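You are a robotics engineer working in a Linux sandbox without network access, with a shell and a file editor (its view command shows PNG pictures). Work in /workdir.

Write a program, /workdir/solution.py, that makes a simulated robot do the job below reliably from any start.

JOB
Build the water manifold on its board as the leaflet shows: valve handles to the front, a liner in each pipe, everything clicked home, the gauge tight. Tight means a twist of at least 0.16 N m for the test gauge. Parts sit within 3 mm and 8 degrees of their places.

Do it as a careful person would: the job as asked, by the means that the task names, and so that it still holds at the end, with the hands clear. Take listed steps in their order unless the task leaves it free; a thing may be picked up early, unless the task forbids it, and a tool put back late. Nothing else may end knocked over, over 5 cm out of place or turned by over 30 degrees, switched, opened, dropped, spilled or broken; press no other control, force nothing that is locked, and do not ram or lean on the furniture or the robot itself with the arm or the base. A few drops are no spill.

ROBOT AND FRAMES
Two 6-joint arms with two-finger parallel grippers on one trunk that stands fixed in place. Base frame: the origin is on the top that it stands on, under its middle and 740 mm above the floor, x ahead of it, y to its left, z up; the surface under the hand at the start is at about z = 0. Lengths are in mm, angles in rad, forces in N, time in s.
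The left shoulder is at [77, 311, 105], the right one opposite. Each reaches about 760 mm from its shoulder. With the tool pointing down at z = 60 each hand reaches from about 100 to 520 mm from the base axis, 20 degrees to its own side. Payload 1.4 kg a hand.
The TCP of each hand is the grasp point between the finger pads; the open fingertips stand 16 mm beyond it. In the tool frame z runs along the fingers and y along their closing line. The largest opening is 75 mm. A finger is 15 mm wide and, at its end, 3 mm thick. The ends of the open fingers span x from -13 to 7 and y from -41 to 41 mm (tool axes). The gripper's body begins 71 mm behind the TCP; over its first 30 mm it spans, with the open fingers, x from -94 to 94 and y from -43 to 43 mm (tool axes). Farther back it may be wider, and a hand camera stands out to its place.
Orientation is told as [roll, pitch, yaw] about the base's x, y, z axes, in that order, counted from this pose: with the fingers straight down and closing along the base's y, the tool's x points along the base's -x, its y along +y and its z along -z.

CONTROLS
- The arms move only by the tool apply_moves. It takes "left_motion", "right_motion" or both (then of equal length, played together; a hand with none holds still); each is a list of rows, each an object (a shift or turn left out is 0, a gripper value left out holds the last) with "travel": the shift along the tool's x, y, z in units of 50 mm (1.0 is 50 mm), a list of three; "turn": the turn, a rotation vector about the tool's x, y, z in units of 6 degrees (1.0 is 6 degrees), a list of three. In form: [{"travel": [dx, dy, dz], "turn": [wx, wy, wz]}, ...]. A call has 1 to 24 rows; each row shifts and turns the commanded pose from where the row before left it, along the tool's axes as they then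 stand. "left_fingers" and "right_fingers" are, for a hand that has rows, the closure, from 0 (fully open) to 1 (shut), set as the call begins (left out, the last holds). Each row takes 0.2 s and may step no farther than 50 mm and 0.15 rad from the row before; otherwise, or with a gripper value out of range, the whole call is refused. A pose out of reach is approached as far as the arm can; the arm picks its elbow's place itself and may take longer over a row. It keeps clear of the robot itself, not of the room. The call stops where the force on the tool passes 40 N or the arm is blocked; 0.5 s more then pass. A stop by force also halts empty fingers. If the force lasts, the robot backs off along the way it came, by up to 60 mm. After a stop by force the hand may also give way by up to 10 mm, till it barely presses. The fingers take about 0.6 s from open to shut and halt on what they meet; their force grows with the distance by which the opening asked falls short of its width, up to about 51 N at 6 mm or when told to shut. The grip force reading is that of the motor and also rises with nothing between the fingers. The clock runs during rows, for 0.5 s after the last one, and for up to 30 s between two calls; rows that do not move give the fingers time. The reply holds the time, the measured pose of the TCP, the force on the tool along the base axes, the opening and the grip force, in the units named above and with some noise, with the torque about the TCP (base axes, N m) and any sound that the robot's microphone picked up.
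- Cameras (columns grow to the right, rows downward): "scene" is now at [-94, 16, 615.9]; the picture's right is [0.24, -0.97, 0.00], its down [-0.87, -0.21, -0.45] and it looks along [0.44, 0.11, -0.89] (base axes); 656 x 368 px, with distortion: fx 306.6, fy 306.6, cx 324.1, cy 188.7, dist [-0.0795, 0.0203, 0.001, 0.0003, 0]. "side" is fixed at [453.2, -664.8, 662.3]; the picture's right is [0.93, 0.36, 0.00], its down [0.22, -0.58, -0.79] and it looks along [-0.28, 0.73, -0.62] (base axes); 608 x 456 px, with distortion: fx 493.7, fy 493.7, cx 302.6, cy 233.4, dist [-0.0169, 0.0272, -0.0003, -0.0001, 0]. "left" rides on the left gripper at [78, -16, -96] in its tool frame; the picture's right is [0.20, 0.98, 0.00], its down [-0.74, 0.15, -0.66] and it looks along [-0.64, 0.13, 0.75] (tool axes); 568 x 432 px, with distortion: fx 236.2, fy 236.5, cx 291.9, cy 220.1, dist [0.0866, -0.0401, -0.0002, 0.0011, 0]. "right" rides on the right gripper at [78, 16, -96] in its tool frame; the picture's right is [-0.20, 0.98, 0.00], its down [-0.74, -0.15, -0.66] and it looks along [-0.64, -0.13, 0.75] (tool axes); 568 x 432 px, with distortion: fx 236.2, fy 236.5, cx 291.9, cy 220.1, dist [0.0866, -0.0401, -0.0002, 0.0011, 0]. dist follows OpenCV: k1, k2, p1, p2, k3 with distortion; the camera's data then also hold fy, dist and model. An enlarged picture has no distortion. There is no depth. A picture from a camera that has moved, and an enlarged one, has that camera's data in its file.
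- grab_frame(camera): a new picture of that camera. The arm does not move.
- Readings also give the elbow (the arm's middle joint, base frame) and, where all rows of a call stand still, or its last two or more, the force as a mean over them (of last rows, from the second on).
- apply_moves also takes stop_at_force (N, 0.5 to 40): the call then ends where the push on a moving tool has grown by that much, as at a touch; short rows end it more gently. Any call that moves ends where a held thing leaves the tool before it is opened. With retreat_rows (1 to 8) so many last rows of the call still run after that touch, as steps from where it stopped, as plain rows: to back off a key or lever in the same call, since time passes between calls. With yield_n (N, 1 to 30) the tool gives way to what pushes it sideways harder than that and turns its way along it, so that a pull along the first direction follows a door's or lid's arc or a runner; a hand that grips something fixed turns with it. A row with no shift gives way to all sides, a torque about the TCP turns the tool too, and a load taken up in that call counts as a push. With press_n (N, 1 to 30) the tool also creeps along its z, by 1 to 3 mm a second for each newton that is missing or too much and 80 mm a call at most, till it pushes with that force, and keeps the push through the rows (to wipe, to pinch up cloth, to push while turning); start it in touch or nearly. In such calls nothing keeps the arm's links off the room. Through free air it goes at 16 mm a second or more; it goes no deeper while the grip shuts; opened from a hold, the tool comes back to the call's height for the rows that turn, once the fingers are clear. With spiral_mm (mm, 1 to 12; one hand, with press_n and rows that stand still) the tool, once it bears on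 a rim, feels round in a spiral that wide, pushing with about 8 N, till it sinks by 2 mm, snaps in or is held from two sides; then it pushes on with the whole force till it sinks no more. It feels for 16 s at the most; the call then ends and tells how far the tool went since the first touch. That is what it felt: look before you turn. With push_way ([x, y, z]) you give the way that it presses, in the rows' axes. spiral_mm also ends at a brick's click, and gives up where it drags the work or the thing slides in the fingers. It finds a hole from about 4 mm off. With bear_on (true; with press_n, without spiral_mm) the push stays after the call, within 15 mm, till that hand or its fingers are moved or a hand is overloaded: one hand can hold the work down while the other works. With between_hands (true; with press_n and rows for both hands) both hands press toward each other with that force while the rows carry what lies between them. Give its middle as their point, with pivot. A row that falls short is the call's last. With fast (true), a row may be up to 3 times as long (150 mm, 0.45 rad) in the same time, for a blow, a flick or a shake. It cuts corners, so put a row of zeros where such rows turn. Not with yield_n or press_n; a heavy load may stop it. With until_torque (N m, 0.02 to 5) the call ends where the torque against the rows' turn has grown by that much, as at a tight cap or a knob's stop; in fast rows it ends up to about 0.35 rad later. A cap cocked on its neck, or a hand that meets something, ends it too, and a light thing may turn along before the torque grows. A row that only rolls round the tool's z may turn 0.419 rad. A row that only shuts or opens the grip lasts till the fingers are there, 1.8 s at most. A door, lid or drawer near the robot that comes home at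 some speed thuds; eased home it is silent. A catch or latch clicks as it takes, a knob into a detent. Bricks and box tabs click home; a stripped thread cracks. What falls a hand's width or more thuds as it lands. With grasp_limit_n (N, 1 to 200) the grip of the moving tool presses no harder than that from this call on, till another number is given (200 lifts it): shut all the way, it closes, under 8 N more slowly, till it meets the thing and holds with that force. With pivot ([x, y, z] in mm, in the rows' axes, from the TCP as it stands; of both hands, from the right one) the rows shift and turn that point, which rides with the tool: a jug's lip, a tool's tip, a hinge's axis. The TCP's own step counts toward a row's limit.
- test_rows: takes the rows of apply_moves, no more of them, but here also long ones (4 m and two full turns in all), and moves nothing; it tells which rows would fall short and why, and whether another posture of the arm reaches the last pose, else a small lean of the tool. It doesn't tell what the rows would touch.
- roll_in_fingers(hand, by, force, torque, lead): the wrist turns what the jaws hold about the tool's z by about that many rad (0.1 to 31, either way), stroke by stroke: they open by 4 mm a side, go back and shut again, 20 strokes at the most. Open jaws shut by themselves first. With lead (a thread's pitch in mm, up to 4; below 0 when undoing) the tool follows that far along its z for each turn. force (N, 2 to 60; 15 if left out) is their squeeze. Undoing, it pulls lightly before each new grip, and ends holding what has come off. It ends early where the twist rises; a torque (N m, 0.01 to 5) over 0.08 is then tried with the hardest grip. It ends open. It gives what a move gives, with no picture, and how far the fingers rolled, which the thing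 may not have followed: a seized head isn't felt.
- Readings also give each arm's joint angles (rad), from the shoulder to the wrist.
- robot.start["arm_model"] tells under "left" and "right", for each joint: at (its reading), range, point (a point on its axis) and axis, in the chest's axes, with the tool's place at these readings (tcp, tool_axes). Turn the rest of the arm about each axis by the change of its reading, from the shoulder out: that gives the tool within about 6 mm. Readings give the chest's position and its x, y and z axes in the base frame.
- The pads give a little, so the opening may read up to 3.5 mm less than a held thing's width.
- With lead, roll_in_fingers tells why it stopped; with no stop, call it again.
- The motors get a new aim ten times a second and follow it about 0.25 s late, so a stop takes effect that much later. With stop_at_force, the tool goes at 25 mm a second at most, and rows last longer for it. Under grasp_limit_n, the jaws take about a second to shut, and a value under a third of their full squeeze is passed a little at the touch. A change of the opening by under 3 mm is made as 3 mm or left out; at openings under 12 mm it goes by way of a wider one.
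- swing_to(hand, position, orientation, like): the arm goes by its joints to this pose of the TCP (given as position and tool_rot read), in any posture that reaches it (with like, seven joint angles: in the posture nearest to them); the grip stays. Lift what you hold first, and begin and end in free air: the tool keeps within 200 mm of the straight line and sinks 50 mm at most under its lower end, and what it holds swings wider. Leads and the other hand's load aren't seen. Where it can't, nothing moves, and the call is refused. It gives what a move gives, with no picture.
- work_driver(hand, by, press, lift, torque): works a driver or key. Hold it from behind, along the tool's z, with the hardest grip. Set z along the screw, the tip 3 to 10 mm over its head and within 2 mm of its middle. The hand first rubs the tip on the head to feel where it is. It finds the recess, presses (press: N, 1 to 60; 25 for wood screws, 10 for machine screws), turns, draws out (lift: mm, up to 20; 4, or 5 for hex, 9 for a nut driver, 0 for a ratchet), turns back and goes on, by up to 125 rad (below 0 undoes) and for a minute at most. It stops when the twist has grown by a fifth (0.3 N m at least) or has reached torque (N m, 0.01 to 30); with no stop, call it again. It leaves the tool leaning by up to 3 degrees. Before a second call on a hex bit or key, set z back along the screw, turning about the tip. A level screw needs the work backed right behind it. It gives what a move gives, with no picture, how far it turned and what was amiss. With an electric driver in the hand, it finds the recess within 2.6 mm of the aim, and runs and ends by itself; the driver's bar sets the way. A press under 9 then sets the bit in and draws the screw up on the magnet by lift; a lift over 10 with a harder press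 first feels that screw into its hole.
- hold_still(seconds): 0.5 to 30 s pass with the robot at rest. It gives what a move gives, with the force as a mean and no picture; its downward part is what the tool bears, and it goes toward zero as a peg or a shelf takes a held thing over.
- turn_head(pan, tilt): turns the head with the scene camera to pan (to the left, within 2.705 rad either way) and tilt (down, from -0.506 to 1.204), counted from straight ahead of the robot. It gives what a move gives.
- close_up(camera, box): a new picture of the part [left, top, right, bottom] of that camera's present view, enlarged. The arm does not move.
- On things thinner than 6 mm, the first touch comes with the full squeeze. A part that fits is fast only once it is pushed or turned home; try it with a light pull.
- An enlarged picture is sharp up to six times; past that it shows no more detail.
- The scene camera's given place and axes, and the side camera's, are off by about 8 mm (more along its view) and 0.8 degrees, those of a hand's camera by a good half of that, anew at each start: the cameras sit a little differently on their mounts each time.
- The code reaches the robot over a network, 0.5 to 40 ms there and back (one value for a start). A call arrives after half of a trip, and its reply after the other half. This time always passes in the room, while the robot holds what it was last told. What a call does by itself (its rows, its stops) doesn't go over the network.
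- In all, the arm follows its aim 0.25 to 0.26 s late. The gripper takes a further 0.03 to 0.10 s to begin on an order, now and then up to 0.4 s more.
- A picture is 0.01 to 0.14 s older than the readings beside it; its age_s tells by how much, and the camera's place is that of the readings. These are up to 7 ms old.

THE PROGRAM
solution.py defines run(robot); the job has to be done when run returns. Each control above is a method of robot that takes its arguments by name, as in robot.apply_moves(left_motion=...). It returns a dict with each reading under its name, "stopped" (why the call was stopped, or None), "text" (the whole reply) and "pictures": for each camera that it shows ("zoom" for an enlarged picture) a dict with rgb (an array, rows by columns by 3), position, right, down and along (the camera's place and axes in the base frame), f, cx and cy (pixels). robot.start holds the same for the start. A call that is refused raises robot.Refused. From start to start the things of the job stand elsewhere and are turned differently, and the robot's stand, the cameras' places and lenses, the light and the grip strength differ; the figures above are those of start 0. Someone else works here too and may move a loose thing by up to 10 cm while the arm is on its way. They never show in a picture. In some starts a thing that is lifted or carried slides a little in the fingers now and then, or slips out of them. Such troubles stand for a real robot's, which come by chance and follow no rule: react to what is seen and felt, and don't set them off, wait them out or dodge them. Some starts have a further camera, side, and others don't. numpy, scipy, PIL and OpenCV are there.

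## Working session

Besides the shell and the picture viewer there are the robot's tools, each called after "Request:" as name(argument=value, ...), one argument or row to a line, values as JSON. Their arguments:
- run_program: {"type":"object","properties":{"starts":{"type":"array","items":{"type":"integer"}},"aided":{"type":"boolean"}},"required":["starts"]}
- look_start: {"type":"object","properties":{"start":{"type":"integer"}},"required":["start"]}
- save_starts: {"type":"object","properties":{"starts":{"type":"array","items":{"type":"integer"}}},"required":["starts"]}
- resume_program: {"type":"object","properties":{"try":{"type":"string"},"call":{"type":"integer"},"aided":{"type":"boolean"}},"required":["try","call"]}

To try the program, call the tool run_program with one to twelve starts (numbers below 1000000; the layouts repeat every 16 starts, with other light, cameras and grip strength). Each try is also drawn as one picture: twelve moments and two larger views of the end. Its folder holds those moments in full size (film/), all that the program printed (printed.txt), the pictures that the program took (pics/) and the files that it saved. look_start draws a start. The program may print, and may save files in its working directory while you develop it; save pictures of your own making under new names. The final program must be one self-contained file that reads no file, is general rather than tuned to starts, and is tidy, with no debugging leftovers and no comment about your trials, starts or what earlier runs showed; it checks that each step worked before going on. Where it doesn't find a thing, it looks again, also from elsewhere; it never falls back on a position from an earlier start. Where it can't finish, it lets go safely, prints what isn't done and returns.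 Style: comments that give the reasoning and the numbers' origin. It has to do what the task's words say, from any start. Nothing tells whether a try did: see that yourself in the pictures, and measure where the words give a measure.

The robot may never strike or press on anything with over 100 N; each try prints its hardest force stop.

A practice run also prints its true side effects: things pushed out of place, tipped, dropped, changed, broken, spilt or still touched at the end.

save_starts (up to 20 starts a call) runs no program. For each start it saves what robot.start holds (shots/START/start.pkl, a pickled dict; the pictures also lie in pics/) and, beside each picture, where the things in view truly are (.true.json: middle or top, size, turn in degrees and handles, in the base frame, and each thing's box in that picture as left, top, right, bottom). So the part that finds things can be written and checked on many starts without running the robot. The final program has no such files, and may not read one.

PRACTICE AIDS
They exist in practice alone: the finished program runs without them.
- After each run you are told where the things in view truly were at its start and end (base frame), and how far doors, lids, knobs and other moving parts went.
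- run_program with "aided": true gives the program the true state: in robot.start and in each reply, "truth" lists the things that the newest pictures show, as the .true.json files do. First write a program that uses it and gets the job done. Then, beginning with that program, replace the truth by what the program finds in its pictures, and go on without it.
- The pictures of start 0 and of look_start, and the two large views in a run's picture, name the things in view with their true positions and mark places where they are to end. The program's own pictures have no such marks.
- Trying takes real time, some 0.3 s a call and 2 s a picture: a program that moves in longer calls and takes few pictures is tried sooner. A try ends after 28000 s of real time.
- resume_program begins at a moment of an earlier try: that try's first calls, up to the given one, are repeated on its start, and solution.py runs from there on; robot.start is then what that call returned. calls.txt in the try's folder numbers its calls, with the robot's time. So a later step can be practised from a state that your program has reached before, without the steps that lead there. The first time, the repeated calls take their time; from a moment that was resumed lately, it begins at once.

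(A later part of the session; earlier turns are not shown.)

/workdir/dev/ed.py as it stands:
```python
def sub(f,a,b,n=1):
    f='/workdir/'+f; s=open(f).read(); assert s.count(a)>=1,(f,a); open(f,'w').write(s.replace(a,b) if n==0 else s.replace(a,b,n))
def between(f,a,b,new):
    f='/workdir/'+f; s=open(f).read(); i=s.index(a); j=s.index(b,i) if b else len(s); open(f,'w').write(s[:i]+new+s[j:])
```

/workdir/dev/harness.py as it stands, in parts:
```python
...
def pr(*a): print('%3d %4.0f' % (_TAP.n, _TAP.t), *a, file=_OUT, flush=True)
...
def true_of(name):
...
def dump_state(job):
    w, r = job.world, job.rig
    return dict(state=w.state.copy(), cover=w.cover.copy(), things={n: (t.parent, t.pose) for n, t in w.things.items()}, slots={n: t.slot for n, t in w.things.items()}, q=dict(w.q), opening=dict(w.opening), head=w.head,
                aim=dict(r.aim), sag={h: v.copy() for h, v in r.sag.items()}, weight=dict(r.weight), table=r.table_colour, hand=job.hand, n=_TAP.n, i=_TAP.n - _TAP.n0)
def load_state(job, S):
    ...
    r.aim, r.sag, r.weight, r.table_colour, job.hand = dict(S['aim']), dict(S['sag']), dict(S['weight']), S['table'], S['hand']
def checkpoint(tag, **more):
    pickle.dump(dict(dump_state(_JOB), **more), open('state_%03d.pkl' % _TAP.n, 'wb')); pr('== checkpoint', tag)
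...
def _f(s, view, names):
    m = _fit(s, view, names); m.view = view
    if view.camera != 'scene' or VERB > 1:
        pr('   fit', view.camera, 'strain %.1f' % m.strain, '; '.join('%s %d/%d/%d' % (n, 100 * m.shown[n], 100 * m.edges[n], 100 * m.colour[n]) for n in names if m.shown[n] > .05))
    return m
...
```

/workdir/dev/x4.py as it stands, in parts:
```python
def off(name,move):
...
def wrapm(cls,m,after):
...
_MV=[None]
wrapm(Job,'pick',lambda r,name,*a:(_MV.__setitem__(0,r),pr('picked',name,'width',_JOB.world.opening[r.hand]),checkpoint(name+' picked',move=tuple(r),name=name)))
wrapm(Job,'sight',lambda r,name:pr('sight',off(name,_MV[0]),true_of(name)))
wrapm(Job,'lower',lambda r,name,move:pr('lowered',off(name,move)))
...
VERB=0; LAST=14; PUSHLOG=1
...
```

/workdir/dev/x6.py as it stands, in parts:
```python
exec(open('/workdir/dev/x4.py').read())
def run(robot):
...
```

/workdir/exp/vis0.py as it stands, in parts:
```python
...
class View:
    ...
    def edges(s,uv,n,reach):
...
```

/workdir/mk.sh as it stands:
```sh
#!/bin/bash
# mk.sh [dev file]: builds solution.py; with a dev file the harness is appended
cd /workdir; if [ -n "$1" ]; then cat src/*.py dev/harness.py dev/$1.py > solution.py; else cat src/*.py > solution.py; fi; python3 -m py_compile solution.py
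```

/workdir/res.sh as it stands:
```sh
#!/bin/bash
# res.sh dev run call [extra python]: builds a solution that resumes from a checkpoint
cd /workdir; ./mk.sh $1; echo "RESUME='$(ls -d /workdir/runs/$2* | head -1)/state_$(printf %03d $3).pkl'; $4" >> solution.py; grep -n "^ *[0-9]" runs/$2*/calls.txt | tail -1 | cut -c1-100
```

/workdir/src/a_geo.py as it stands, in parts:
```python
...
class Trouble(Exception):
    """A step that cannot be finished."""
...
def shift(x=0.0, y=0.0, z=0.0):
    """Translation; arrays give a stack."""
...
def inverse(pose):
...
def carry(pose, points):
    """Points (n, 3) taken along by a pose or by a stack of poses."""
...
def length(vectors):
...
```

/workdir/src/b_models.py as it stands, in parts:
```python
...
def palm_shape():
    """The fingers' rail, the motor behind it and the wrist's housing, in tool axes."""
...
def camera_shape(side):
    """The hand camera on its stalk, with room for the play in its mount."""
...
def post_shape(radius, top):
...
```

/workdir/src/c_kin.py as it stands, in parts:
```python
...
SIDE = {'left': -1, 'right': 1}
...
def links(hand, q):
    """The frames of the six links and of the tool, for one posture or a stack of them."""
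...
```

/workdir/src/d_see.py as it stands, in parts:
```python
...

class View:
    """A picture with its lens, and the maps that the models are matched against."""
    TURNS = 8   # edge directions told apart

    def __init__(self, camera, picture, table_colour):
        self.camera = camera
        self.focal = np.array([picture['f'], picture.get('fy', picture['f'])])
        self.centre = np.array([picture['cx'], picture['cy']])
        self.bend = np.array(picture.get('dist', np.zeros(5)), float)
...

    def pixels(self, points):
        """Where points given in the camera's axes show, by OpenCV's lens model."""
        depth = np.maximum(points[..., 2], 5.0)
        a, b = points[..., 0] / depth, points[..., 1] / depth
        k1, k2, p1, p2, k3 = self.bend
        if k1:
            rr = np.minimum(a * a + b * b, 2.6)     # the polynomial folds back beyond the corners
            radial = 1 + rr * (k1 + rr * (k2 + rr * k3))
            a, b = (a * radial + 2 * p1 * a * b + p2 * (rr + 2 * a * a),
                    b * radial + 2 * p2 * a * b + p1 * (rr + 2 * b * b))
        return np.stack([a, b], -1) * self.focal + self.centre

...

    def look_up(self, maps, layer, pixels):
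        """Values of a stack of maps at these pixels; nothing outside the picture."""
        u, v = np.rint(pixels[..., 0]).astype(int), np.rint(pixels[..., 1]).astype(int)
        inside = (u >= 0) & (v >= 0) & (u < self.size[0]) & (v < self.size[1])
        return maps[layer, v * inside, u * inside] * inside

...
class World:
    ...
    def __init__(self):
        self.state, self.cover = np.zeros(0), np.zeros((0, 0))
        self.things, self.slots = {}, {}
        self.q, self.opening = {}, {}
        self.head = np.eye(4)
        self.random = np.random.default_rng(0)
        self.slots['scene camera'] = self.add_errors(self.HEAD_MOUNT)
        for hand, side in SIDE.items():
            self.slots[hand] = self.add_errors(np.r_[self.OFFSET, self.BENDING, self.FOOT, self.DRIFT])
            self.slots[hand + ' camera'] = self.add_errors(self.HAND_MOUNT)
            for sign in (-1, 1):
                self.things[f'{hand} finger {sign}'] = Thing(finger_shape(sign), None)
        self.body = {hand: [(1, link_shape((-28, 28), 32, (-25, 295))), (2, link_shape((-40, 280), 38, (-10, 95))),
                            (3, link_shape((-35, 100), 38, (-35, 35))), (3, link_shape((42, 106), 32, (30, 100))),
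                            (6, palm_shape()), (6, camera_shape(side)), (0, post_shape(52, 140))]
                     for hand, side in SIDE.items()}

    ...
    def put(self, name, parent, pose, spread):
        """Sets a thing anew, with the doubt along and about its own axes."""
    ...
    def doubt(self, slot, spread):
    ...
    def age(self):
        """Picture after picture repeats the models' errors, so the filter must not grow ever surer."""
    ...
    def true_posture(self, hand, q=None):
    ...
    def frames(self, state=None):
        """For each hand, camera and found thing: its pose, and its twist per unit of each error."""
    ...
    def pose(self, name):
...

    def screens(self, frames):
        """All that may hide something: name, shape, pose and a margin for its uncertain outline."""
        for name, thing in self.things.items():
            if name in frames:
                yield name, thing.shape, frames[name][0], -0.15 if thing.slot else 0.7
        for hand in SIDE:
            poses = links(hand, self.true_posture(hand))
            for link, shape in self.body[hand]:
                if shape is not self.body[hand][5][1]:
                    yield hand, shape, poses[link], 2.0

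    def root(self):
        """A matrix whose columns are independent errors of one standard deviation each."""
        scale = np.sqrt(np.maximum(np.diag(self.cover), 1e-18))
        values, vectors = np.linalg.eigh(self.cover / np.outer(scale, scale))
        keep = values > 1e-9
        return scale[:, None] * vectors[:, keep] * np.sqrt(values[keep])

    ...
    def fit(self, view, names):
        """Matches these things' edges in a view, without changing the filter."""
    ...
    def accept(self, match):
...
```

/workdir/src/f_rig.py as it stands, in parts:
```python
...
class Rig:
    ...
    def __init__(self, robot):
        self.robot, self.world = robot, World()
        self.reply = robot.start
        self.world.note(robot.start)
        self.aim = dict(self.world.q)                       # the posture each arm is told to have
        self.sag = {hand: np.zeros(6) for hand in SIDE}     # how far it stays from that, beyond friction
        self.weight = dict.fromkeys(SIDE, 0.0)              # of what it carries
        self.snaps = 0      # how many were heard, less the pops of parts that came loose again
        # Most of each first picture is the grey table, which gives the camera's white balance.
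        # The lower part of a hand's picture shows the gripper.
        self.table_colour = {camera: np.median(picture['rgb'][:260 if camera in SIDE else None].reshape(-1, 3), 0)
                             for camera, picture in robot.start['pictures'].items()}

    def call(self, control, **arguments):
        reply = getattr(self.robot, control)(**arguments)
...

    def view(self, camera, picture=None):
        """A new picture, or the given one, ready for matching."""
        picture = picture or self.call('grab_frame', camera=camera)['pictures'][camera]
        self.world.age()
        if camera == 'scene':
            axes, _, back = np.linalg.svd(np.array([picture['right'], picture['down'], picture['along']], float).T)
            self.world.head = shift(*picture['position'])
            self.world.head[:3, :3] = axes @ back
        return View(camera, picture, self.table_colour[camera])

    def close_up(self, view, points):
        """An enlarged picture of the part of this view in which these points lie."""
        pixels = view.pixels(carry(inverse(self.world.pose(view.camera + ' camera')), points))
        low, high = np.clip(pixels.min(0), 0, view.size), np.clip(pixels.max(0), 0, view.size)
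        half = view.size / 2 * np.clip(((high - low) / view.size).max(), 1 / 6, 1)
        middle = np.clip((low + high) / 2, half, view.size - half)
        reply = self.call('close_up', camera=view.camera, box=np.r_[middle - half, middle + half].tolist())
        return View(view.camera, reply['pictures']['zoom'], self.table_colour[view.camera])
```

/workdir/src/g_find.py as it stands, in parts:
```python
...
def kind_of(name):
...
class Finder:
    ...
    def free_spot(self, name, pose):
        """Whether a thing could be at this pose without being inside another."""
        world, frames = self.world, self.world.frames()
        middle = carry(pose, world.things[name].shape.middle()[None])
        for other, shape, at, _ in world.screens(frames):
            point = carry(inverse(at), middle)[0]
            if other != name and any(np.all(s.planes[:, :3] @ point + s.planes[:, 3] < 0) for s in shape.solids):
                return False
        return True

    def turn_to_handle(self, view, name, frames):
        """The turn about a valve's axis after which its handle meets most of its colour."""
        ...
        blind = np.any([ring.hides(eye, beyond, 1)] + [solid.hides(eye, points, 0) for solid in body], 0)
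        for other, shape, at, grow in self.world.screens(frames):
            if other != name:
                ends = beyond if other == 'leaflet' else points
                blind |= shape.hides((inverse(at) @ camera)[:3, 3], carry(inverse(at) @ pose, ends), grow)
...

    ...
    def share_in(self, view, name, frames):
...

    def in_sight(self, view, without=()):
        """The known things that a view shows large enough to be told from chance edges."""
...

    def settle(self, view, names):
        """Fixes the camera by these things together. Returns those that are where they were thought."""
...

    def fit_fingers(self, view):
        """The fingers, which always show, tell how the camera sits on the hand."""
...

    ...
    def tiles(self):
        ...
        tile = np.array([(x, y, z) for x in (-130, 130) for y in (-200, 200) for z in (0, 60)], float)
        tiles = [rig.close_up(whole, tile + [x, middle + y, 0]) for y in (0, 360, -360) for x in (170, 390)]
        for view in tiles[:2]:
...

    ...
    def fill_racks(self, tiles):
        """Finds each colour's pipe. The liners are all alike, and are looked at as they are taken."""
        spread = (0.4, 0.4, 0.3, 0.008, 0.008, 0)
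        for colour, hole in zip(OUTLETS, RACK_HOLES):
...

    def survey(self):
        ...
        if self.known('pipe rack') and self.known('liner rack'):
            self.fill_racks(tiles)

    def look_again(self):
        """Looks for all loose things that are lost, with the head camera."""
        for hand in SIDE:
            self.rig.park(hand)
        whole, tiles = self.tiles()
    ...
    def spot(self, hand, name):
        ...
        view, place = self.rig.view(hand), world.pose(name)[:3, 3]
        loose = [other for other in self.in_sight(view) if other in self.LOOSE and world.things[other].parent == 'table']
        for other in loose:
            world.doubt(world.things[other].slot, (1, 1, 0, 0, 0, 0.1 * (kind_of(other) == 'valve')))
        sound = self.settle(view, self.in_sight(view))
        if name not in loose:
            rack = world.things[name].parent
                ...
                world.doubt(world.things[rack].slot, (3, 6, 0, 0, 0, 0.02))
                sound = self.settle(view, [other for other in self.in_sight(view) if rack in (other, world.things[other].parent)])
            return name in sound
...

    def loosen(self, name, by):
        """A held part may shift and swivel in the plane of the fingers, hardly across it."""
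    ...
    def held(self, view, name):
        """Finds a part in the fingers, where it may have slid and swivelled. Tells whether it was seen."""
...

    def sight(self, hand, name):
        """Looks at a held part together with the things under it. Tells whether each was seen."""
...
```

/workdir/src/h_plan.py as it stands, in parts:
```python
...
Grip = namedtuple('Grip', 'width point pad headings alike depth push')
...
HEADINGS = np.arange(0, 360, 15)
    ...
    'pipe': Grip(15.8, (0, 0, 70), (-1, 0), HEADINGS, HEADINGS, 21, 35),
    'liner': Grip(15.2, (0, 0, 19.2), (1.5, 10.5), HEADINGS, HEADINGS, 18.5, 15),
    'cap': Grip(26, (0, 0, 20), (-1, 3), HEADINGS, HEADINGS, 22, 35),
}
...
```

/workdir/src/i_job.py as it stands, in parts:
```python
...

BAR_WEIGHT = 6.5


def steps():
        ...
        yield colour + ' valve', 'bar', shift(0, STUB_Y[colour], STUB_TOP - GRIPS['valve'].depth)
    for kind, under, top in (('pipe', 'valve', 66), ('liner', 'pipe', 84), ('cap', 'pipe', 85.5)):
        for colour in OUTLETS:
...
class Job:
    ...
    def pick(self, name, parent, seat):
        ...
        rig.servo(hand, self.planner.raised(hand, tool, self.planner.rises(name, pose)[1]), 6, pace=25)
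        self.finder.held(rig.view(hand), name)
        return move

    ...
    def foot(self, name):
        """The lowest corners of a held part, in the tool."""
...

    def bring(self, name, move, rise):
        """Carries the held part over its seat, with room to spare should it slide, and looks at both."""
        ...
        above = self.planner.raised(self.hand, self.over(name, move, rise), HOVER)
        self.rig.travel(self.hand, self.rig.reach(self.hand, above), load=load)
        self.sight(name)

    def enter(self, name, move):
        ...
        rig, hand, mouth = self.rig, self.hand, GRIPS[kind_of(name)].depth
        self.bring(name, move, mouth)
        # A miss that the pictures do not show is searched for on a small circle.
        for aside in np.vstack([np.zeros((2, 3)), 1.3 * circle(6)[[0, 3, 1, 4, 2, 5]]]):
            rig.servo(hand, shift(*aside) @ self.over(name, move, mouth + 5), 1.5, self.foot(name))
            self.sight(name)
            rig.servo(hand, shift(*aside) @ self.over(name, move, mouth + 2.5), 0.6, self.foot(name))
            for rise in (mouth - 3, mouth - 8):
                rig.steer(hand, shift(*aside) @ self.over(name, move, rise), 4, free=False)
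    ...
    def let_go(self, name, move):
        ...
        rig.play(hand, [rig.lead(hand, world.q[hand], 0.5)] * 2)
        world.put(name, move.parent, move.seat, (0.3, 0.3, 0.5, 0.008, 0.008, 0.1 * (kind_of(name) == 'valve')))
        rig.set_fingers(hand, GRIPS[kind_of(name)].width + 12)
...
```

View /workdir/view/m.png

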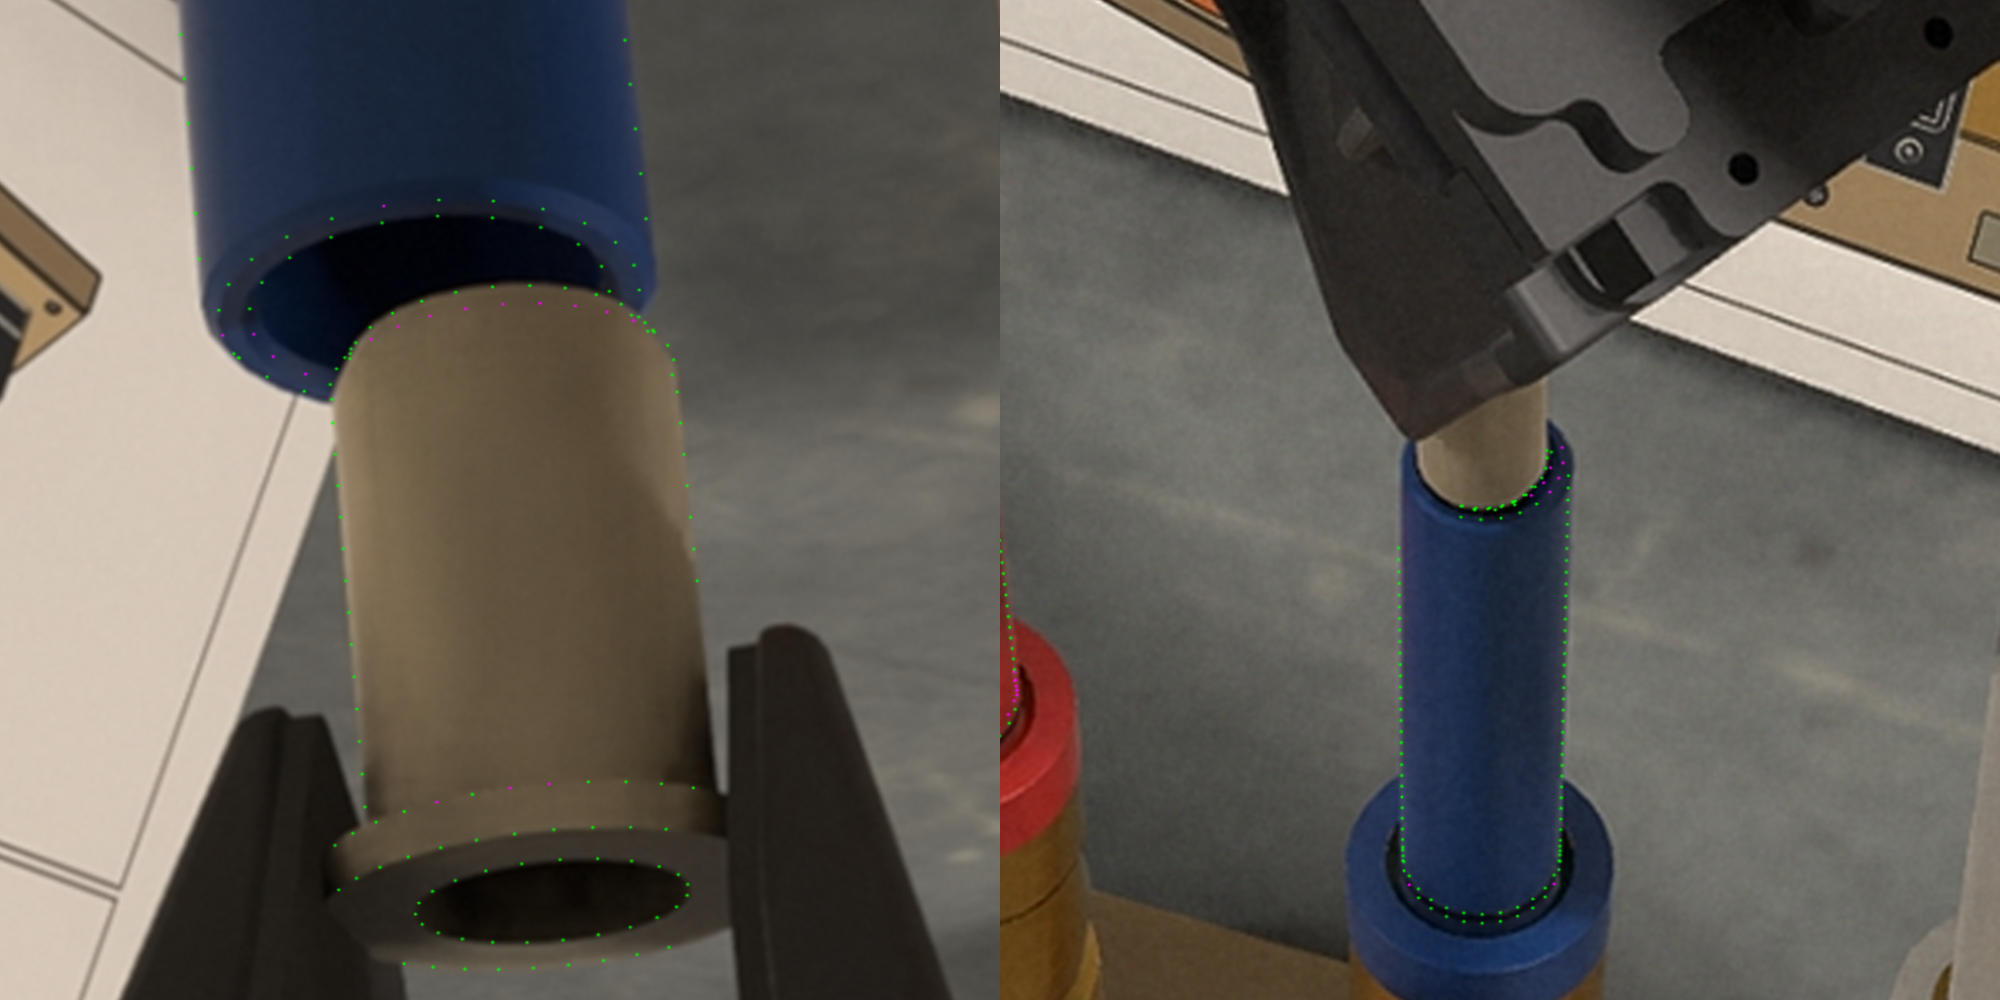

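```bash
cd /workdir; for r in 019 020 021 022 025 026_start1; do d=$(ls -d runs/$r* | head -1); python3 - $d <<'EOF'
import sys,os,glob
d=sys.argv[1]; f=glob.glob(d+'/pics/*.png'); t=[os.path.getmtime(x) for x in f]; c=open(d+'/calls.txt').read().strip().split('\n')
print(d,len(f),'pics; span %.0f s'%(max(t)-min(t)),c[-1][:40], 'state span', (lambda s: '%.0f'%(max(s)-min(s)) if s else '')([os.path.getmtime(x) for x in glob.glob(d+'/fit_*.jpg')]))
EOF
done; ls -la --time-style=full-iso runs/026_start1 | head -8;  ls -la --time-style=full-iso solution.py
```

```text
runs/019_start0 11 pics; span 0 s 280 420.4 s grab_frame state span 271
runs/020_start0 32 pics; span 0 s 410 574.8 s grab_frame state span 1083
runs/021_start0 21 pics; span 0 s 490 659.1 s grab_frame state span 365
runs/022_start0 26 pics; span 0 s 583 742.0 s grab_frame state span 374
runs/025_start0 23 pics; span 0 s 574 738.0 s close_up state span 114
runs/026_start1 47 pics; span 0 s 70 138.1 s close_up state span 531
total 28212
drwxr-xr-x  4 agent agent     4096 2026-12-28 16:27:01.119837267 +0000 .
drwxr-xr-x 31 agent agent     4096 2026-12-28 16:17:50.299814034 +0000 ..
-rw-r--r--  1 agent agent     1463 1970-01-01 00:00:00.000000000 +0000 calls.txt
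drwxr-xr-x  2 agent agent     4096 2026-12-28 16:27:01.087837265 +0000 film
-rw-r--r--  1 agent agent  1448388 1970-01-01 00:00:00.000000000 +0000 film.png
-rw-r--r--  1 agent agent   145562 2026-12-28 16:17:51.636027580 +0000 fit_000.jpg
-rw-r--r--  1 agent agent   118350 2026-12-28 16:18:19.373134909 +0000 fit_002.jpg
-rw-r--r-- 1 agent agent 104429 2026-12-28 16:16:02.059809469 +0000 solution.py
```

```bash
cd /workdir; export OMP_NUM_THREADS=1
python3 - <<'EOF'
exec(open('dev/ed.py').read())
# screens per camera
between('src/d_see.py','    def screens(self','    def root(self','''    def screens(self, frames, camera=None):
        """All that may hide something from a camera: name, shape, pose and a margin for its outline."""
        for name, thing in self.things.items():
            if name in frames:
                yield name, thing.shape, frames[name][0], -0.15 if thing.slot else 0.7
        for hand in SIDE:
            poses = links(hand, self.true_posture(hand))
            for link, shape in self.body[hand][:-1 if hand == camera else None]:
                yield hand, shape, poses[link], 2.0

''')
sub('src/d_see.py',"(6, palm_shape()), (6, camera_shape(side)), (0, post_shape(52, 140))]","(0, post_shape(52, 140)), (6, palm_shape()), (6, camera_shape(side))]")
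sub('src/d_see.py',"in world.screens(frames):","in world.screens(frames, view.camera):")
sub('src/g_find.py',"in self.world.screens(frames):\n            if other != name:\n                ends","in self.world.screens(frames, view.camera):\n            if other != name:\n                ends")
between('src/f_rig.py','    def view(self',None,'''    def view(self, camera, picture=None):
        """A new picture, or the given one, ready for matching."""
        picture = picture or self.call('grab_frame', camera=camera)['pictures'][camera]
        self.world.age()
        if camera == 'scene':
            axes, _, back = np.linalg.svd(np.array([picture['right'], picture['down'], picture['along']], float).T)
            self.world.head = shift(*picture['position'])
            self.world.head[:3, :3] = axes @ back
        return View(camera, picture, self.table_colour[camera])

    def close_up(self, camera, points):
        """An enlarged picture of the part of a camera's view in which these points lie."""
        lens = self.lenses[camera]
        pixels = lens.pixels(carry(inverse(self.world.pose(camera + ' camera')), points))
        low, high = np.clip(pixels.min(0), 0, lens.size), np.clip(pixels.max(0), 0, lens.size)
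        half = lens.size / 2 * np.clip(((high - low) / lens.size).max(), 1 / 6, 1)
        middle = np.clip((low + high) / 2, half, lens.size - half)
        reply = self.call('close_up', camera=camera, box=np.r_[middle - half, middle + half].tolist())
        self.world.age()
        return View(camera, reply['pictures']['zoom'], self.table_colour[camera])
''')
sub('src/f_rig.py',"                             for camera, picture in robot.start['pictures'].items()}\n","                             for camera, picture in robot.start['pictures'].items()}\n        self.lenses = {camera: Lens(picture) for camera, picture in robot.start['pictures'].items()}\n")
s=open('src/d_see.py').read()
i=s.index('class View:'); j=s.index('    def pixels(self'); k=s.index('    def look_up(self')
s=s[:i]+'''class Lens:
    def __init__(self, picture):
        self.focal = np.array([picture['f'], picture.get('fy', picture['f'])])
        self.centre = np.array([picture['cx'], picture['cy']])
        self.bend = np.array(picture.get('dist', np.zeros(5)), float)
        self.size = np.array(picture['rgb'].shape[1::-1])

'''+s[j:k]+'''
class View(Lens):
    """A picture, and the maps that the models are matched against."""
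    TURNS = 8   # edge directions told apart

    def __init__(self, camera, picture, table_colour):
        super().__init__(picture)
        self.camera = camera
        self.rgb = cv2.GaussianBlur(picture['rgb'].astype(np.float32), (0, 0), 0.7) / np.float32(table_colour)
        # On this scale an edge is about as strong in a shadow as in the light.
        self.tone = np.float32(100) * np.log(self.rgb + np.float32(0.5))
        self.maps = {}

'''+s[k:]
open('src/d_see.py','w').write(s)
sub('src/g_find.py',"rig.close_up(whole, tile","rig.close_up('scene', tile")
between('src/g_find.py','    def sight(self',None,'''    def close_up(self, camera, name, margin, below=0):
        """An enlarged picture of a thing, with a margin round it and so much more of what is under it."""
        corners = carry(self.world.pose(name), self.world.things[name].shape.corners())
        box = margin * np.array([(x, y, z) for x in (-1, 1) for y in (-1, 1) for z in (-1 - below / margin, 1)])
        return self.rig.close_up(camera, (corners[:, None] + box).reshape(-1, 3))

    def sight(self, hand, name, close):
        """Looks at a held part together with the things under it. Tells whether both were seen."""
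        view = self.close_up(hand, name, 8, 22) if close else self.rig.view(hand)
        return all([self.settle(view, self.in_sight(view)), self.held(view, name)])

    def cross_check(self, name):
        """A hand's camera judges distance poorly; the head's sees a held part from another side."""
        self.world.doubt(self.world.slots['scene camera'], (1.5, 1.5, 1.5, 0.002, 0.002, 0.002))
        view = self.close_up('scene', name, 8, 60)
        if self.settle(view, self.in_sight(view)):
            self.loosen(name, 0.4)
            self.settle(view, [name])
''')
sub('src/h_plan.py',"'liner': Grip(15.2, (0, 0, 19.2), (1.5, 10.5), HEADINGS, HEADINGS, 18.5, 15)","'liner': Grip(15.2, (0, 0, 18.9), (1.5, 10.5), HEADINGS, HEADINGS, 18.1, 0)")
sub('src/h_plan.py',"'cap': Grip(26,","'cap': Grip(25,")
sub('src/i_job.py',"('liner', 'pipe', 84), ('cap', 'pipe', 85.5)","('liner', 'pipe', 83.8), ('cap', 'pipe', 85.3)")
sub('src/i_job.py',"BAR_WEIGHT = 6.5\n","BAR_WEIGHT = 6.5\nSMALL = ('pipe', 'liner', 'cap')    # these are aimed by enlarged pictures\n")
sub('src/i_job.py',"        self.finder.held(rig.view(hand), name)\n","        self.finder.held(self.finder.close_up(hand, name, 15) if kind_of(name) in SMALL else rig.view(hand), name)\n")
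between('src/i_job.py',"    def sight(self","    def bring(",'''    def sight(self, name, close):
        if not (self.finder.sight(self.hand, name, close) or self.finder.sight(self.hand, name, not close)):
            raise Trouble(f'the {name} or its seat cannot be made out')

''')
sub('src/i_job.py',"load=load)\n        self.sight(name)","load=load)\n        self.sight(name, False)")
sub('src/i_job.py',"1.5, self.foot(name))\n            self.sight(name)","1.5, self.foot(name))\n            self.sight(name, small)\n            if small:\n                self.finder.cross_check(name)")
sub('src/i_job.py',"            self.sight(name)\n            if self.height","            self.sight(name, small)\n            if self.height")
sub('src/i_job.py',"        self.bring(name, move, mouth)\n","        small = kind_of(name) in SMALL\n        self.bring(name, move, mouth)\n")
sub('src/i_job.py',"        world.put(name, move.parent, move.seat, (0.3, 0.3, 0.5, 0.008, 0.008, 0.1 * (kind_of(name) == 'valve')))","        play = 0.025 if kind_of(name) == 'pipe' else 0.008\n        world.put(name, move.parent, move.seat, (0.3, 0.3, 0.5, play, play, 0.1 * (kind_of(name) == 'valve')))")
sub('src/g_find.py',"        spread = (0.4, 0.4, 0.3, 0.008, 0.008, 0)","        spread = (0.6, 0.6, 0.3, 0.012, 0.012, 0)     # they have play in their holes")
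# harness
sub('dev/harness.py',"table=r.table_colour, hand","table=r.table_colour, lenses={c:dict(vars(l)) for c,l in r.lenses.items()}, hand")
sub('dev/harness.py',"def checkpoint(","""    for c,p in pickle.load(open('/workdir/shots/0/start.pkl','rb'))['pictures'].items():
        r.lenses[c]=Lens(p)
        if c in S.get('lenses',{}): vars(r.lenses[c]).update(S['lenses'][c])
def checkpoint(""")
sub('dev/harness.py',"if view.camera != 'scene' or VERB > 1:","if view.camera != 'scene' or VERB > 1 or _JOB.hand:")
sub('dev/x4.py',"wrapm(Job,'sight',lambda r,name:pr('sight',off(name,_MV[0]),true_of(name)))","wrapm(Job,'sight',lambda r,name,c:pr('sight',off(name,_MV[0]),true_of(name)))\nwrapm(Finder,'cross_check',lambda r,name:pr('cross',off(name,_MV[0]),true_of(name),true_of(_MV[0].parent)))")
EOF
./res.sh x4 021 474 "LAST=20; VERB=1
_ls=load_state
def load_state(job,S):
    _ls(job,S)
    for c in OUTLETS: job.world.doubt(job.world.things[c+' pipe'].slot,(0,0,0,.025,.025,0))"
```

```text
490:490 659.1 s grab_frame
```

Request:
resume_program(
  try="021_start0",
  call=474,
  aided=true,
)

```text
start 0: the program ran to its end; ended at 688 s after 43 calls; force stops 0; side effects: none; picture: runs/027_start0/film.png
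truly, at the start (base frame, mm): brass manifold bar middle [364.0, 159.0, 26.0], turned -93.0 degrees; pipe liner middle [285.0, -127.0, 18.0], turned -90.0 degrees; pipe liner middle [285.0, -169.0, 18.0], turned -90.0 degrees; pipe liner middle [285.0, -211.0, 18.0], turned -90.0 degrees; pipe liner middle [285.0, -253.0, 18.0], turned -90.0 degrees; saddle clamp middle [401.0, 497.0, 9.0], turned -92.0 degrees; saddle clamp middle [385.0, 432.0, 9.0], turned -81.0 degrees; test gauge middle [390.0, 565.0, 31.0], turned -90.0 degrees; red ball valve middle [264.0, 380.0, 33.0], turned -116.0 degrees; blue ball valve middle [109.0, 454.0, 33.0], turned -70.0 degrees; white ball valve middle [277.0, 471.0, 33.0], turned -81.0 degrees; orange ball valve middle [161.0, 371.0, 33.0], turned -114.0 degrees; red pipe length middle [360.0, -169.0, 48.0], turned -90.0 degrees; blue pipe length middle [360.0, -253.0, 48.0], turned -90.0 degrees; white pipe length middle [360.0, -127.0, 48.0], turned -90.0 degrees; orange pipe length middle [360.0, -211.0, 48.0], turned -90.0 degrees
truly, at the end (base frame, mm): brass manifold bar middle [255.0, 145.0, 56.0], turned -90.0 degrees; pipe liner middle [255.0, 199.0, 182.0], turned -46.0 degrees; pipe liner middle [285.0, -169.0, 18.0], turned -90.0 degrees; pipe liner middle [285.0, -211.0, 18.0], turned -90.0 degrees; pipe liner middle [285.0, -253.0, 18.0], turned -90.0 degrees; saddle clamp middle [255.0, 308.0, 65.0], turned -90.0 degrees; saddle clamp middle [255.0, -18.0, 65.0], turned -90.0 degrees; test gauge middle [255.0, 257.0, 81.0], turned -166.0 degrees; red ball valve middle [249.0, 198.0, 94.0], turned -91.0 degrees; blue ball valve middle [249.0, 141.0, 94.0], turned -89.0 degrees; white ball valve middle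 [249.0, 85.0, 94.0], turned -91.0 degrees; orange ball valve middle [249.0, 29.0, 94.0], turned -89.0 degrees; red pipe length middle [255.0, 199.0, 148.0], turned -45.0 degrees; blue pipe length middle [255.0, 141.0, 148.0], turned -44.0 degrees; white pipe length middle [255.0, 84.0, 148.0], turned -60.0 degrees; orange pipe length middle [256.0, 30.0, 148.0], turned -44.0 degrees
```

```bash
cd /workdir; grep -v "  fit \|  steer \|checkpoint" runs/027_start0/out.txt | cut -c1-230
```

```text
474  641 plan red liner right 4.60 pitch 45 red pipe true@0 [285.0, -127.0, 18.0] yaw -90.0 tilt 0 z [8.0, 28.0] est [ 288.3 -128.6   17.7]
476  645 plan red liner right 4.59 pitch 45 red pipe true@476 [285.0, -127.0, 18.0] yaw -90.0 tilt 0 z [8.0, 28.0] est [ 289.2 -129.4   17.8]
483  653 picked red liner width 13.8
485  657 sight off [ -7.1  -5.4  48.4 -10.7 -20.1 -14.3] true@485 [254.0, 193.0, 229.0] yaw -45.0 tilt 1 z [219.0, 239.0] est [259.7 185.5 230.2]
487  658 sight off [ 0.6  1.9 20.8  0.2  1.9  5.3] true@487 [254.0, 201.0, 203.0] yaw -44.0 tilt 1 z [193.0, 213.0] est [259.9 194.8 202.3]
488  658 cross off [ 0.9  2.  20.8 -2.   6.3  4.1] true@488 [253.0, 201.0, 202.0] yaw -44.0 tilt 1 z [192.0, 212.0] est [259.9 194.5 202.3] true@488 [254.0, 197.0, 148.0] yaw -45.0 tilt 1 z [106.0, 191.0] est [260.2 191.5 147.9]
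494  664 sight off [-1.1 -0.1  9.  -1.1  2.6  0.9] true@494 [254.0, 198.0, 191.0] yaw -44.0 tilt 1 z [181.0, 201.0] est [259.9 191.4 190.5]
496  667 lowered off [  1.5   1.3   6.1   7.1 -20.7   1.1]
501  671 DONE red liner off [-0.   0.   0.3  0.1 -1.3 -0. ] true@501 [255.0, 199.0, 182.0] yaw -46.0 tilt 1 z [172.0, 192.0] est [260.5 192.1 182. ]
501  671 plan blue liner right 3.17 pitch 35 blue pipe true@501 [285.0, -169.0, 18.0] yaw -90.0 tilt 0 z [8.0, 28.0] est [ 288.7 -171.7   17.8]
503  675 plan blue liner right 3.18 pitch 35 blue pipe true@503 [285.0, -169.0, 18.0] yaw -90.0 tilt 0 z [8.0, 28.0] est [ 288.2 -176.1   17.8]
505  677 plan blue liner right 3.18 pitch 35 blue pipe true@505 [285.0, -169.0, 18.0] yaw -90.0 tilt 0 z [8.0, 28.0] est [ 288.2 -176.1   17.8]
507  679 plan blue liner right 3.17 pitch 35 blue pipe true@507 [285.0, -169.0, 18.0] yaw -90.0 tilt 0 z [8.0, 28.0] est [ 288.2 -176.1   17.9]
509  680 plan blue liner right 3.17 pitch 35 blue pipe true@509 [285.0, -169.0, 18.0] yaw -90.0 tilt 0 z [8.0, 28.0] est [ 288.2 -176.1   17.9]
511  682 plan blue liner right 3.17 pitch 35 blue pipe true@511 [285.0, -169.0, 18.0] yaw -90.0 tilt 0 z [8.0, 28.0] est [ 288.2 -176.1   17.9]
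513  684 plan blue liner right 3.17 pitch 35 blue pipe true@513 [285.0, -169.0, 18.0] yaw -90.0 tilt 0 z [8.0, 28.0] est [ 288.3 -175.9   17.9]
515  686 plan blue liner right 3.17 pitch 35 blue pipe true@515 [285.0, -169.0, 18.0] yaw -90.0 tilt 0 z [8.0, 28.0] est [ 288.3 -175.8   17.9]
517  688 Traceback (most recent call last):
  File "solution.py", line 2063, in run
    for st in todo: _NAME[0]=st[0]; after(job,st[0],job.fit(*st))
                                                    ~~~~~~~^^^^^
  File "solution.py", line 1921, in fit
    move = self.pick(name, parent, seat)
  File "solution.py", line 2032, in g
    r=f(s,*a,**k); after(r,*a); return r
  File "solution.py", line 1778, in pick
    move, above = self.approach(name, parent, seat)
                  ~~~~~~~~~~~~~^^^^^^^^^^^^^^^^^^^^
  File "solution.py", line 1774, in approach
    raise Trouble(f'the {name} cannot be made out')
<run_path>.Trouble: the blue liner cannot be made out
```

```bash
cd /workdir; grep "^476\|^50[35] " runs/027_start0/out.txt | cut -c1-260; python3 dev/show.py 027 2 476 503
```

```text
476  645    fit right strain 4.8 board 21/21/86; bar 9/84/42; pipe rack 79/82/91; liner rack 50/96/95; second clamp 100/28/81; red liner 72/85/87; blue liner 71/87/83; white pipe 31/25/93; white liner 72/86/90; orange valve 85/32/59; orange pipe 69/51/70
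476  645    fit right strain 5.6 pipe rack 79/81/90; liner rack 50/96/95; red liner 72/85/86; blue liner 71/86/83; white liner 72/86/90; orange pipe 70/89/60
476  645 plan red liner right 4.59 pitch 45 red pipe true@476 [285.0, -127.0, 18.0] yaw -90.0 tilt 0 z [8.0, 28.0] est [ 289.2 -129.4   17.8]
503  675    fit right strain 2.4 board 22/75/90; pipe rack 100/97/94; liner rack 82/87/96; second clamp 87/84/95; white liner 72/25/70; orange valve 29/76/39; orange pipe 8/86/72
503  675    fit right strain 2.3 board 22/76/90; pipe rack 100/96/94; liner rack 82/87/96; second clamp 87/85/95; orange valve 28/75/39
503  675    fit right strain 1.7 liner rack 80/97/96; white liner 72/86/83
503  675 plan blue liner right 3.18 pitch 35 blue pipe true@503 [285.0, -169.0, 18.0] yaw -90.0 tilt 0 z [8.0, 28.0] est [ 288.2 -176.1   17.8]
505  677    fit right strain 2.0 board 23/77/90; pipe rack 100/94/93; liner rack 87/96/96; second clamp 88/84/96; white liner 72/85/82; white cap 12/77/50; orange valve 29/78/43; orange pipe 8/80/74
505  677    fit right strain 0.7 liner rack 87/96/96; white liner 72/85/82
505  677 plan blue liner right 3.18 pitch 35 blue pipe true@505 [285.0, -169.0, 18.0] yaw -90.0 tilt 0 z [8.0, 28.0] est [ 288.2 -176.1   17.8]
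```

View /workdir/view/m.png

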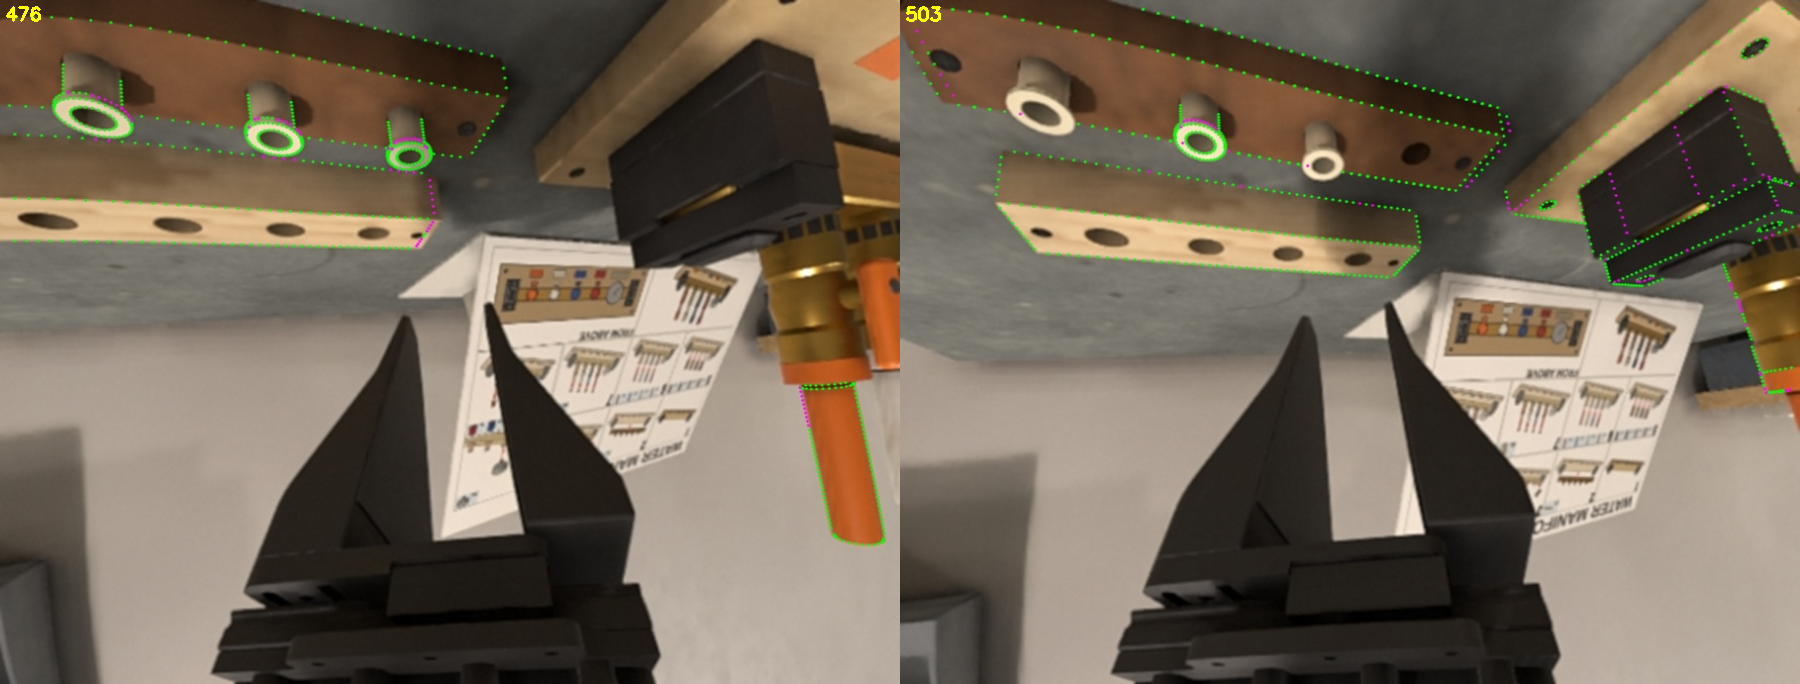

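```bash
cd /workdir; export OMP_NUM_THREADS=1; python3 - <<'EOF'
exec(open('dev/ed.py').read())
between('src/g_find.py','    def in_sight(','    def fit_fingers','''    def in_sight(self, view, wanted=None):
        """The wanted thing, and those known that a view shows large enough to be told from chance edges."""
        world, frames = self.world, self.world.frames()
        eye = frames[view.camera + ' camera'][0][:3, 3]
        return [name for name, thing in world.things.items() if name == wanted or (
                name in frames and thing.slot and thing.parent not in SIDE and name not in ('leaflet', 'holder')
                and self.share_in(view, name, frames) > 0.1
                and view.focal[0] * np.ptp(thing.shape.corners(), axis=0).max()
                > 28 * length(carry(frames[name][0], thing.shape.middle()[None])[0] - eye))]

    def settle(self, view, names, again=True):
        """Fixes the camera by these things together. Returns those that are where they were thought."""
        dropped = []
        for _ in range(3):
            if not names:
                break
            match = self.world.fit(view, names)
            sound = [name for name in names if match.sound(name)]
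            amiss = [name for name in names if name not in sound and match.shown[name] > 0.12]
            if sound and not amiss:
                if match.strain > 7:
                    break
                self.world.accept(match)
                # With the camera fixed, things that stand a little off are easier to find.
                return sound + self.settle(view, dropped * again, False)
            names, dropped = sound, dropped + amiss
        return []

''')
sub('src/g_find.py',"        sound = self.settle(view, self.in_sight(view))\n        if name not in loose:","        sound = self.settle(view, self.in_sight(view, name))\n        if name not in loose:")
sub('src/g_find.py',"[other for other in self.in_sight(view) if rack in","[other for other in self.in_sight(view, name) if rack in")
sub('src/g_find.py',"loose = [other for other in self.in_sight(view) if","loose = [other for other in self.in_sight(view, name) if")
sub('src/g_find.py',"            self.fill_racks(tiles)\n","            self.fill_racks(tiles)\n        # From so far off, the models' errors alone misplace a thing by some millimetres.\n        for name, thing in world.things.items():\n            if thing.parent == 'table' and name != 'board':\n                world.doubt(thing.slot, (2, 2, 0, 0, 0, 0.005))\n")
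EOF
./res.sh x4 027 501 "LAST=20; VERB=1"
```

```text
517:517 687.7 s grab_frame
```

Request:
resume_program(
  try="027_start0",
  call=501,
  aided=true,
)

```text
start 0: the program ran to its end; ended at 715 s after 36 calls; force stops 0; side effects: pm liner3 is still touched; picture: runs/028_start0/film.png
truly, at the start (base frame, mm): brass manifold bar middle [364.0, 159.0, 26.0], turned -93.0 degrees; pipe liner middle [285.0, -127.0, 18.0], turned -90.0 degrees; pipe liner middle [285.0, -169.0, 18.0], turned -90.0 degrees; pipe liner middle [285.0, -211.0, 18.0], turned -90.0 degrees; pipe liner middle [285.0, -253.0, 18.0], turned -90.0 degrees; saddle clamp middle [401.0, 497.0, 9.0], turned -92.0 degrees; saddle clamp middle [385.0, 432.0, 9.0], turned -81.0 degrees; test gauge middle [390.0, 565.0, 31.0], turned -90.0 degrees; red ball valve middle [264.0, 380.0, 33.0], turned -116.0 degrees; blue ball valve middle [109.0, 454.0, 33.0], turned -70.0 degrees; white ball valve middle [277.0, 471.0, 33.0], turned -81.0 degrees; orange ball valve middle [161.0, 371.0, 33.0], turned -114.0 degrees; red pipe length middle [360.0, -169.0, 48.0], turned -90.0 degrees; blue pipe length middle [360.0, -253.0, 48.0], turned -90.0 degrees; white pipe length middle [360.0, -127.0, 48.0], turned -90.0 degrees; orange pipe length middle [360.0, -211.0, 48.0], turned -90.0 degrees
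truly, at the end (base frame, mm): brass manifold bar middle [255.0, 145.0, 56.0], turned -90.0 degrees; pipe liner middle [255.0, 199.0, 182.0], turned -46.0 degrees; pipe liner middle [255.0, 141.0, 182.0], turned -59.0 degrees; pipe liner middle [258.0, 82.0, 229.0], turned -46.0 degrees; pipe liner middle [285.0, -253.0, 18.0], turned -90.0 degrees; saddle clamp middle [255.0, 308.0, 65.0], turned -90.0 degrees; saddle clamp middle [255.0, -18.0, 65.0], turned -90.0 degrees; test gauge middle [255.0, 257.0, 81.0], turned -166.0 degrees; red ball valve middle [249.0, 198.0, 94.0], turned -91.0 degrees; blue ball valve middle [249.0, 141.0, 94.0], turned -89.0 degrees; white ball valve middle [249.0, 85.0, 94.0], turned -91.0 degrees; orange ball valve middle [249.0, 29.0, 94.0], turned -89.0 degrees; red pipe length middle [255.0, 198.0, 148.0], turned -45.0 degrees; blue pipe length middle [255.0, 141.0, 148.0], turned -44.0 degrees; white pipe length middle [255.0, 84.0, 148.0], turned -60.0 degrees; orange pipe length middle [256.0, 30.0, 148.0], turned -44.0 degrees
```

```bash
cd /workdir; grep -v "  fit \|  steer \|checkpoint" runs/028_start0/out.txt | sed 's/true@[0-9]* //; s/\.0\([],]\)/\1/g' | cut -c1-200
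```

```text
501  671 plan blue liner right 3.17 pitch 35 blue pipe [285, -169, 18] yaw -90.0 tilt 0 z [8, 28] est [ 288.7 -171.7   17.8]
503  675 plan blue liner right 3.18 pitch 35 blue pipe [285, -169, 18] yaw -90.0 tilt 0 z [8, 28] est [ 288.1 -175.5   17.8]
510  682 picked blue liner width 13.8
512  686 sight off [-1.1 -3.2 44.8 -2.3 -4.   3. ] [255, 137, 227] yaw -58.0 tilt 1 z [217, 237] est [262.1 131.5 225.8]
514  688 sight off [-0.3 -0.2 20.8 -0.4 19.8 -3.9] [255, 140, 203] yaw -58.0 tilt 1 z [193, 213] est [261.2 134.4 201.9]
515  688 cross off [ 0.2  0.1 20.6 -1.6 18.6  1.4] [255, 140, 203] yaw -58.0 tilt 1 z [193, 213] est [261.3 134.7 201.9] true@515 [255, 141, 148] yaw -44.0 tilt 0 z [106, 190] est [260.6 134.4 147.7]
519  692 sight off [0.4 0.4 9.1 1.7 0.9 4.3] [254, 141, 191] yaw -58.0 tilt 0 z [182, 201] est [260.9 135.  190.5]
520  694 lowered off [  0.9   1.3   8.1   9.4 -14.9  -0.5]
525  698 DONE blue liner off [-0.   0.2  0.2 -1.6 -0.9  0. ] [255, 141, 182] yaw -59.0 tilt 0 z [172, 192] est [260.8 134.5 181.5]
525  698 plan white liner right 2.06 pitch 25 white pipe [285, -211, 18] yaw -90.0 tilt 0 z [8, 28] est [ 287.7 -217.6   18. ]
527  702 plan white liner right 2.06 pitch 25 white pipe [285, -211, 18] yaw -90.0 tilt 0 z [8, 28] est [ 287.6 -217.6   18.1]
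535  711 picked white liner width 13.4
537  715 sight off [   6.2   -2.7   45.9   64.  -235.1   -3.2] [258, 82, 229] yaw -46.0 tilt 8 z [218, 241] est [265.   77.2 228. ]
537  715 Traceback (most recent call last):
  File "solution.py", line 2070, in run
    for st in todo: _NAME[0]=st[0]; after(job,st[0],job.fit(*st))
                                                    ~~~~~~~^^^^^
  File "solution.py", line 1935, in fit
    self.enter(name, move)
    ~~~~~~~~~~^^^^^^^^^^^^
  File "solution.py", line 1843, in enter
    rig.servo(hand, shift(*aside) @ self.over(name, move, mouth + 5), 1.5, self.foot(name))
    ~~~~~~~~~^^^^^^^^^^^^^^^^^^^^^^^^^^^^^^^^^^^^^^^^^^^^^^^^^^^^^^^^^^^^^^^^^^^^^^^^^^^^^^
  File "solution.py", line 1252, in servo
    self.steer(hand, pose, pace)
    ~~~~~~~~~~^^^^^^^^^^^^^^^^^^
  File "solution.py", line 2026, in _s
    r = _steer(s, hand, pose, *a, **k); T = s.world.pose(hand)
  File "solution.py", line 1245, in steer
    lag = self.follow(hand, np.array([start @ nudge(step * share) for share in shares]))
  File "solution.py", line 1233, in follow
    path = self.postures(hand, poses)
  File "solution.py", line 1229, in postures
    return self.world.read_for(hand, self.reach(hand, poses))
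                                     ~~~~~~~~~~^^^^^^^^^^^^^
  File "solution.py", line 1224, in reach
    raise Trouble(f'the {hand} arm does not reach there')
<run_path>.Trouble: the right arm does not reach there
```

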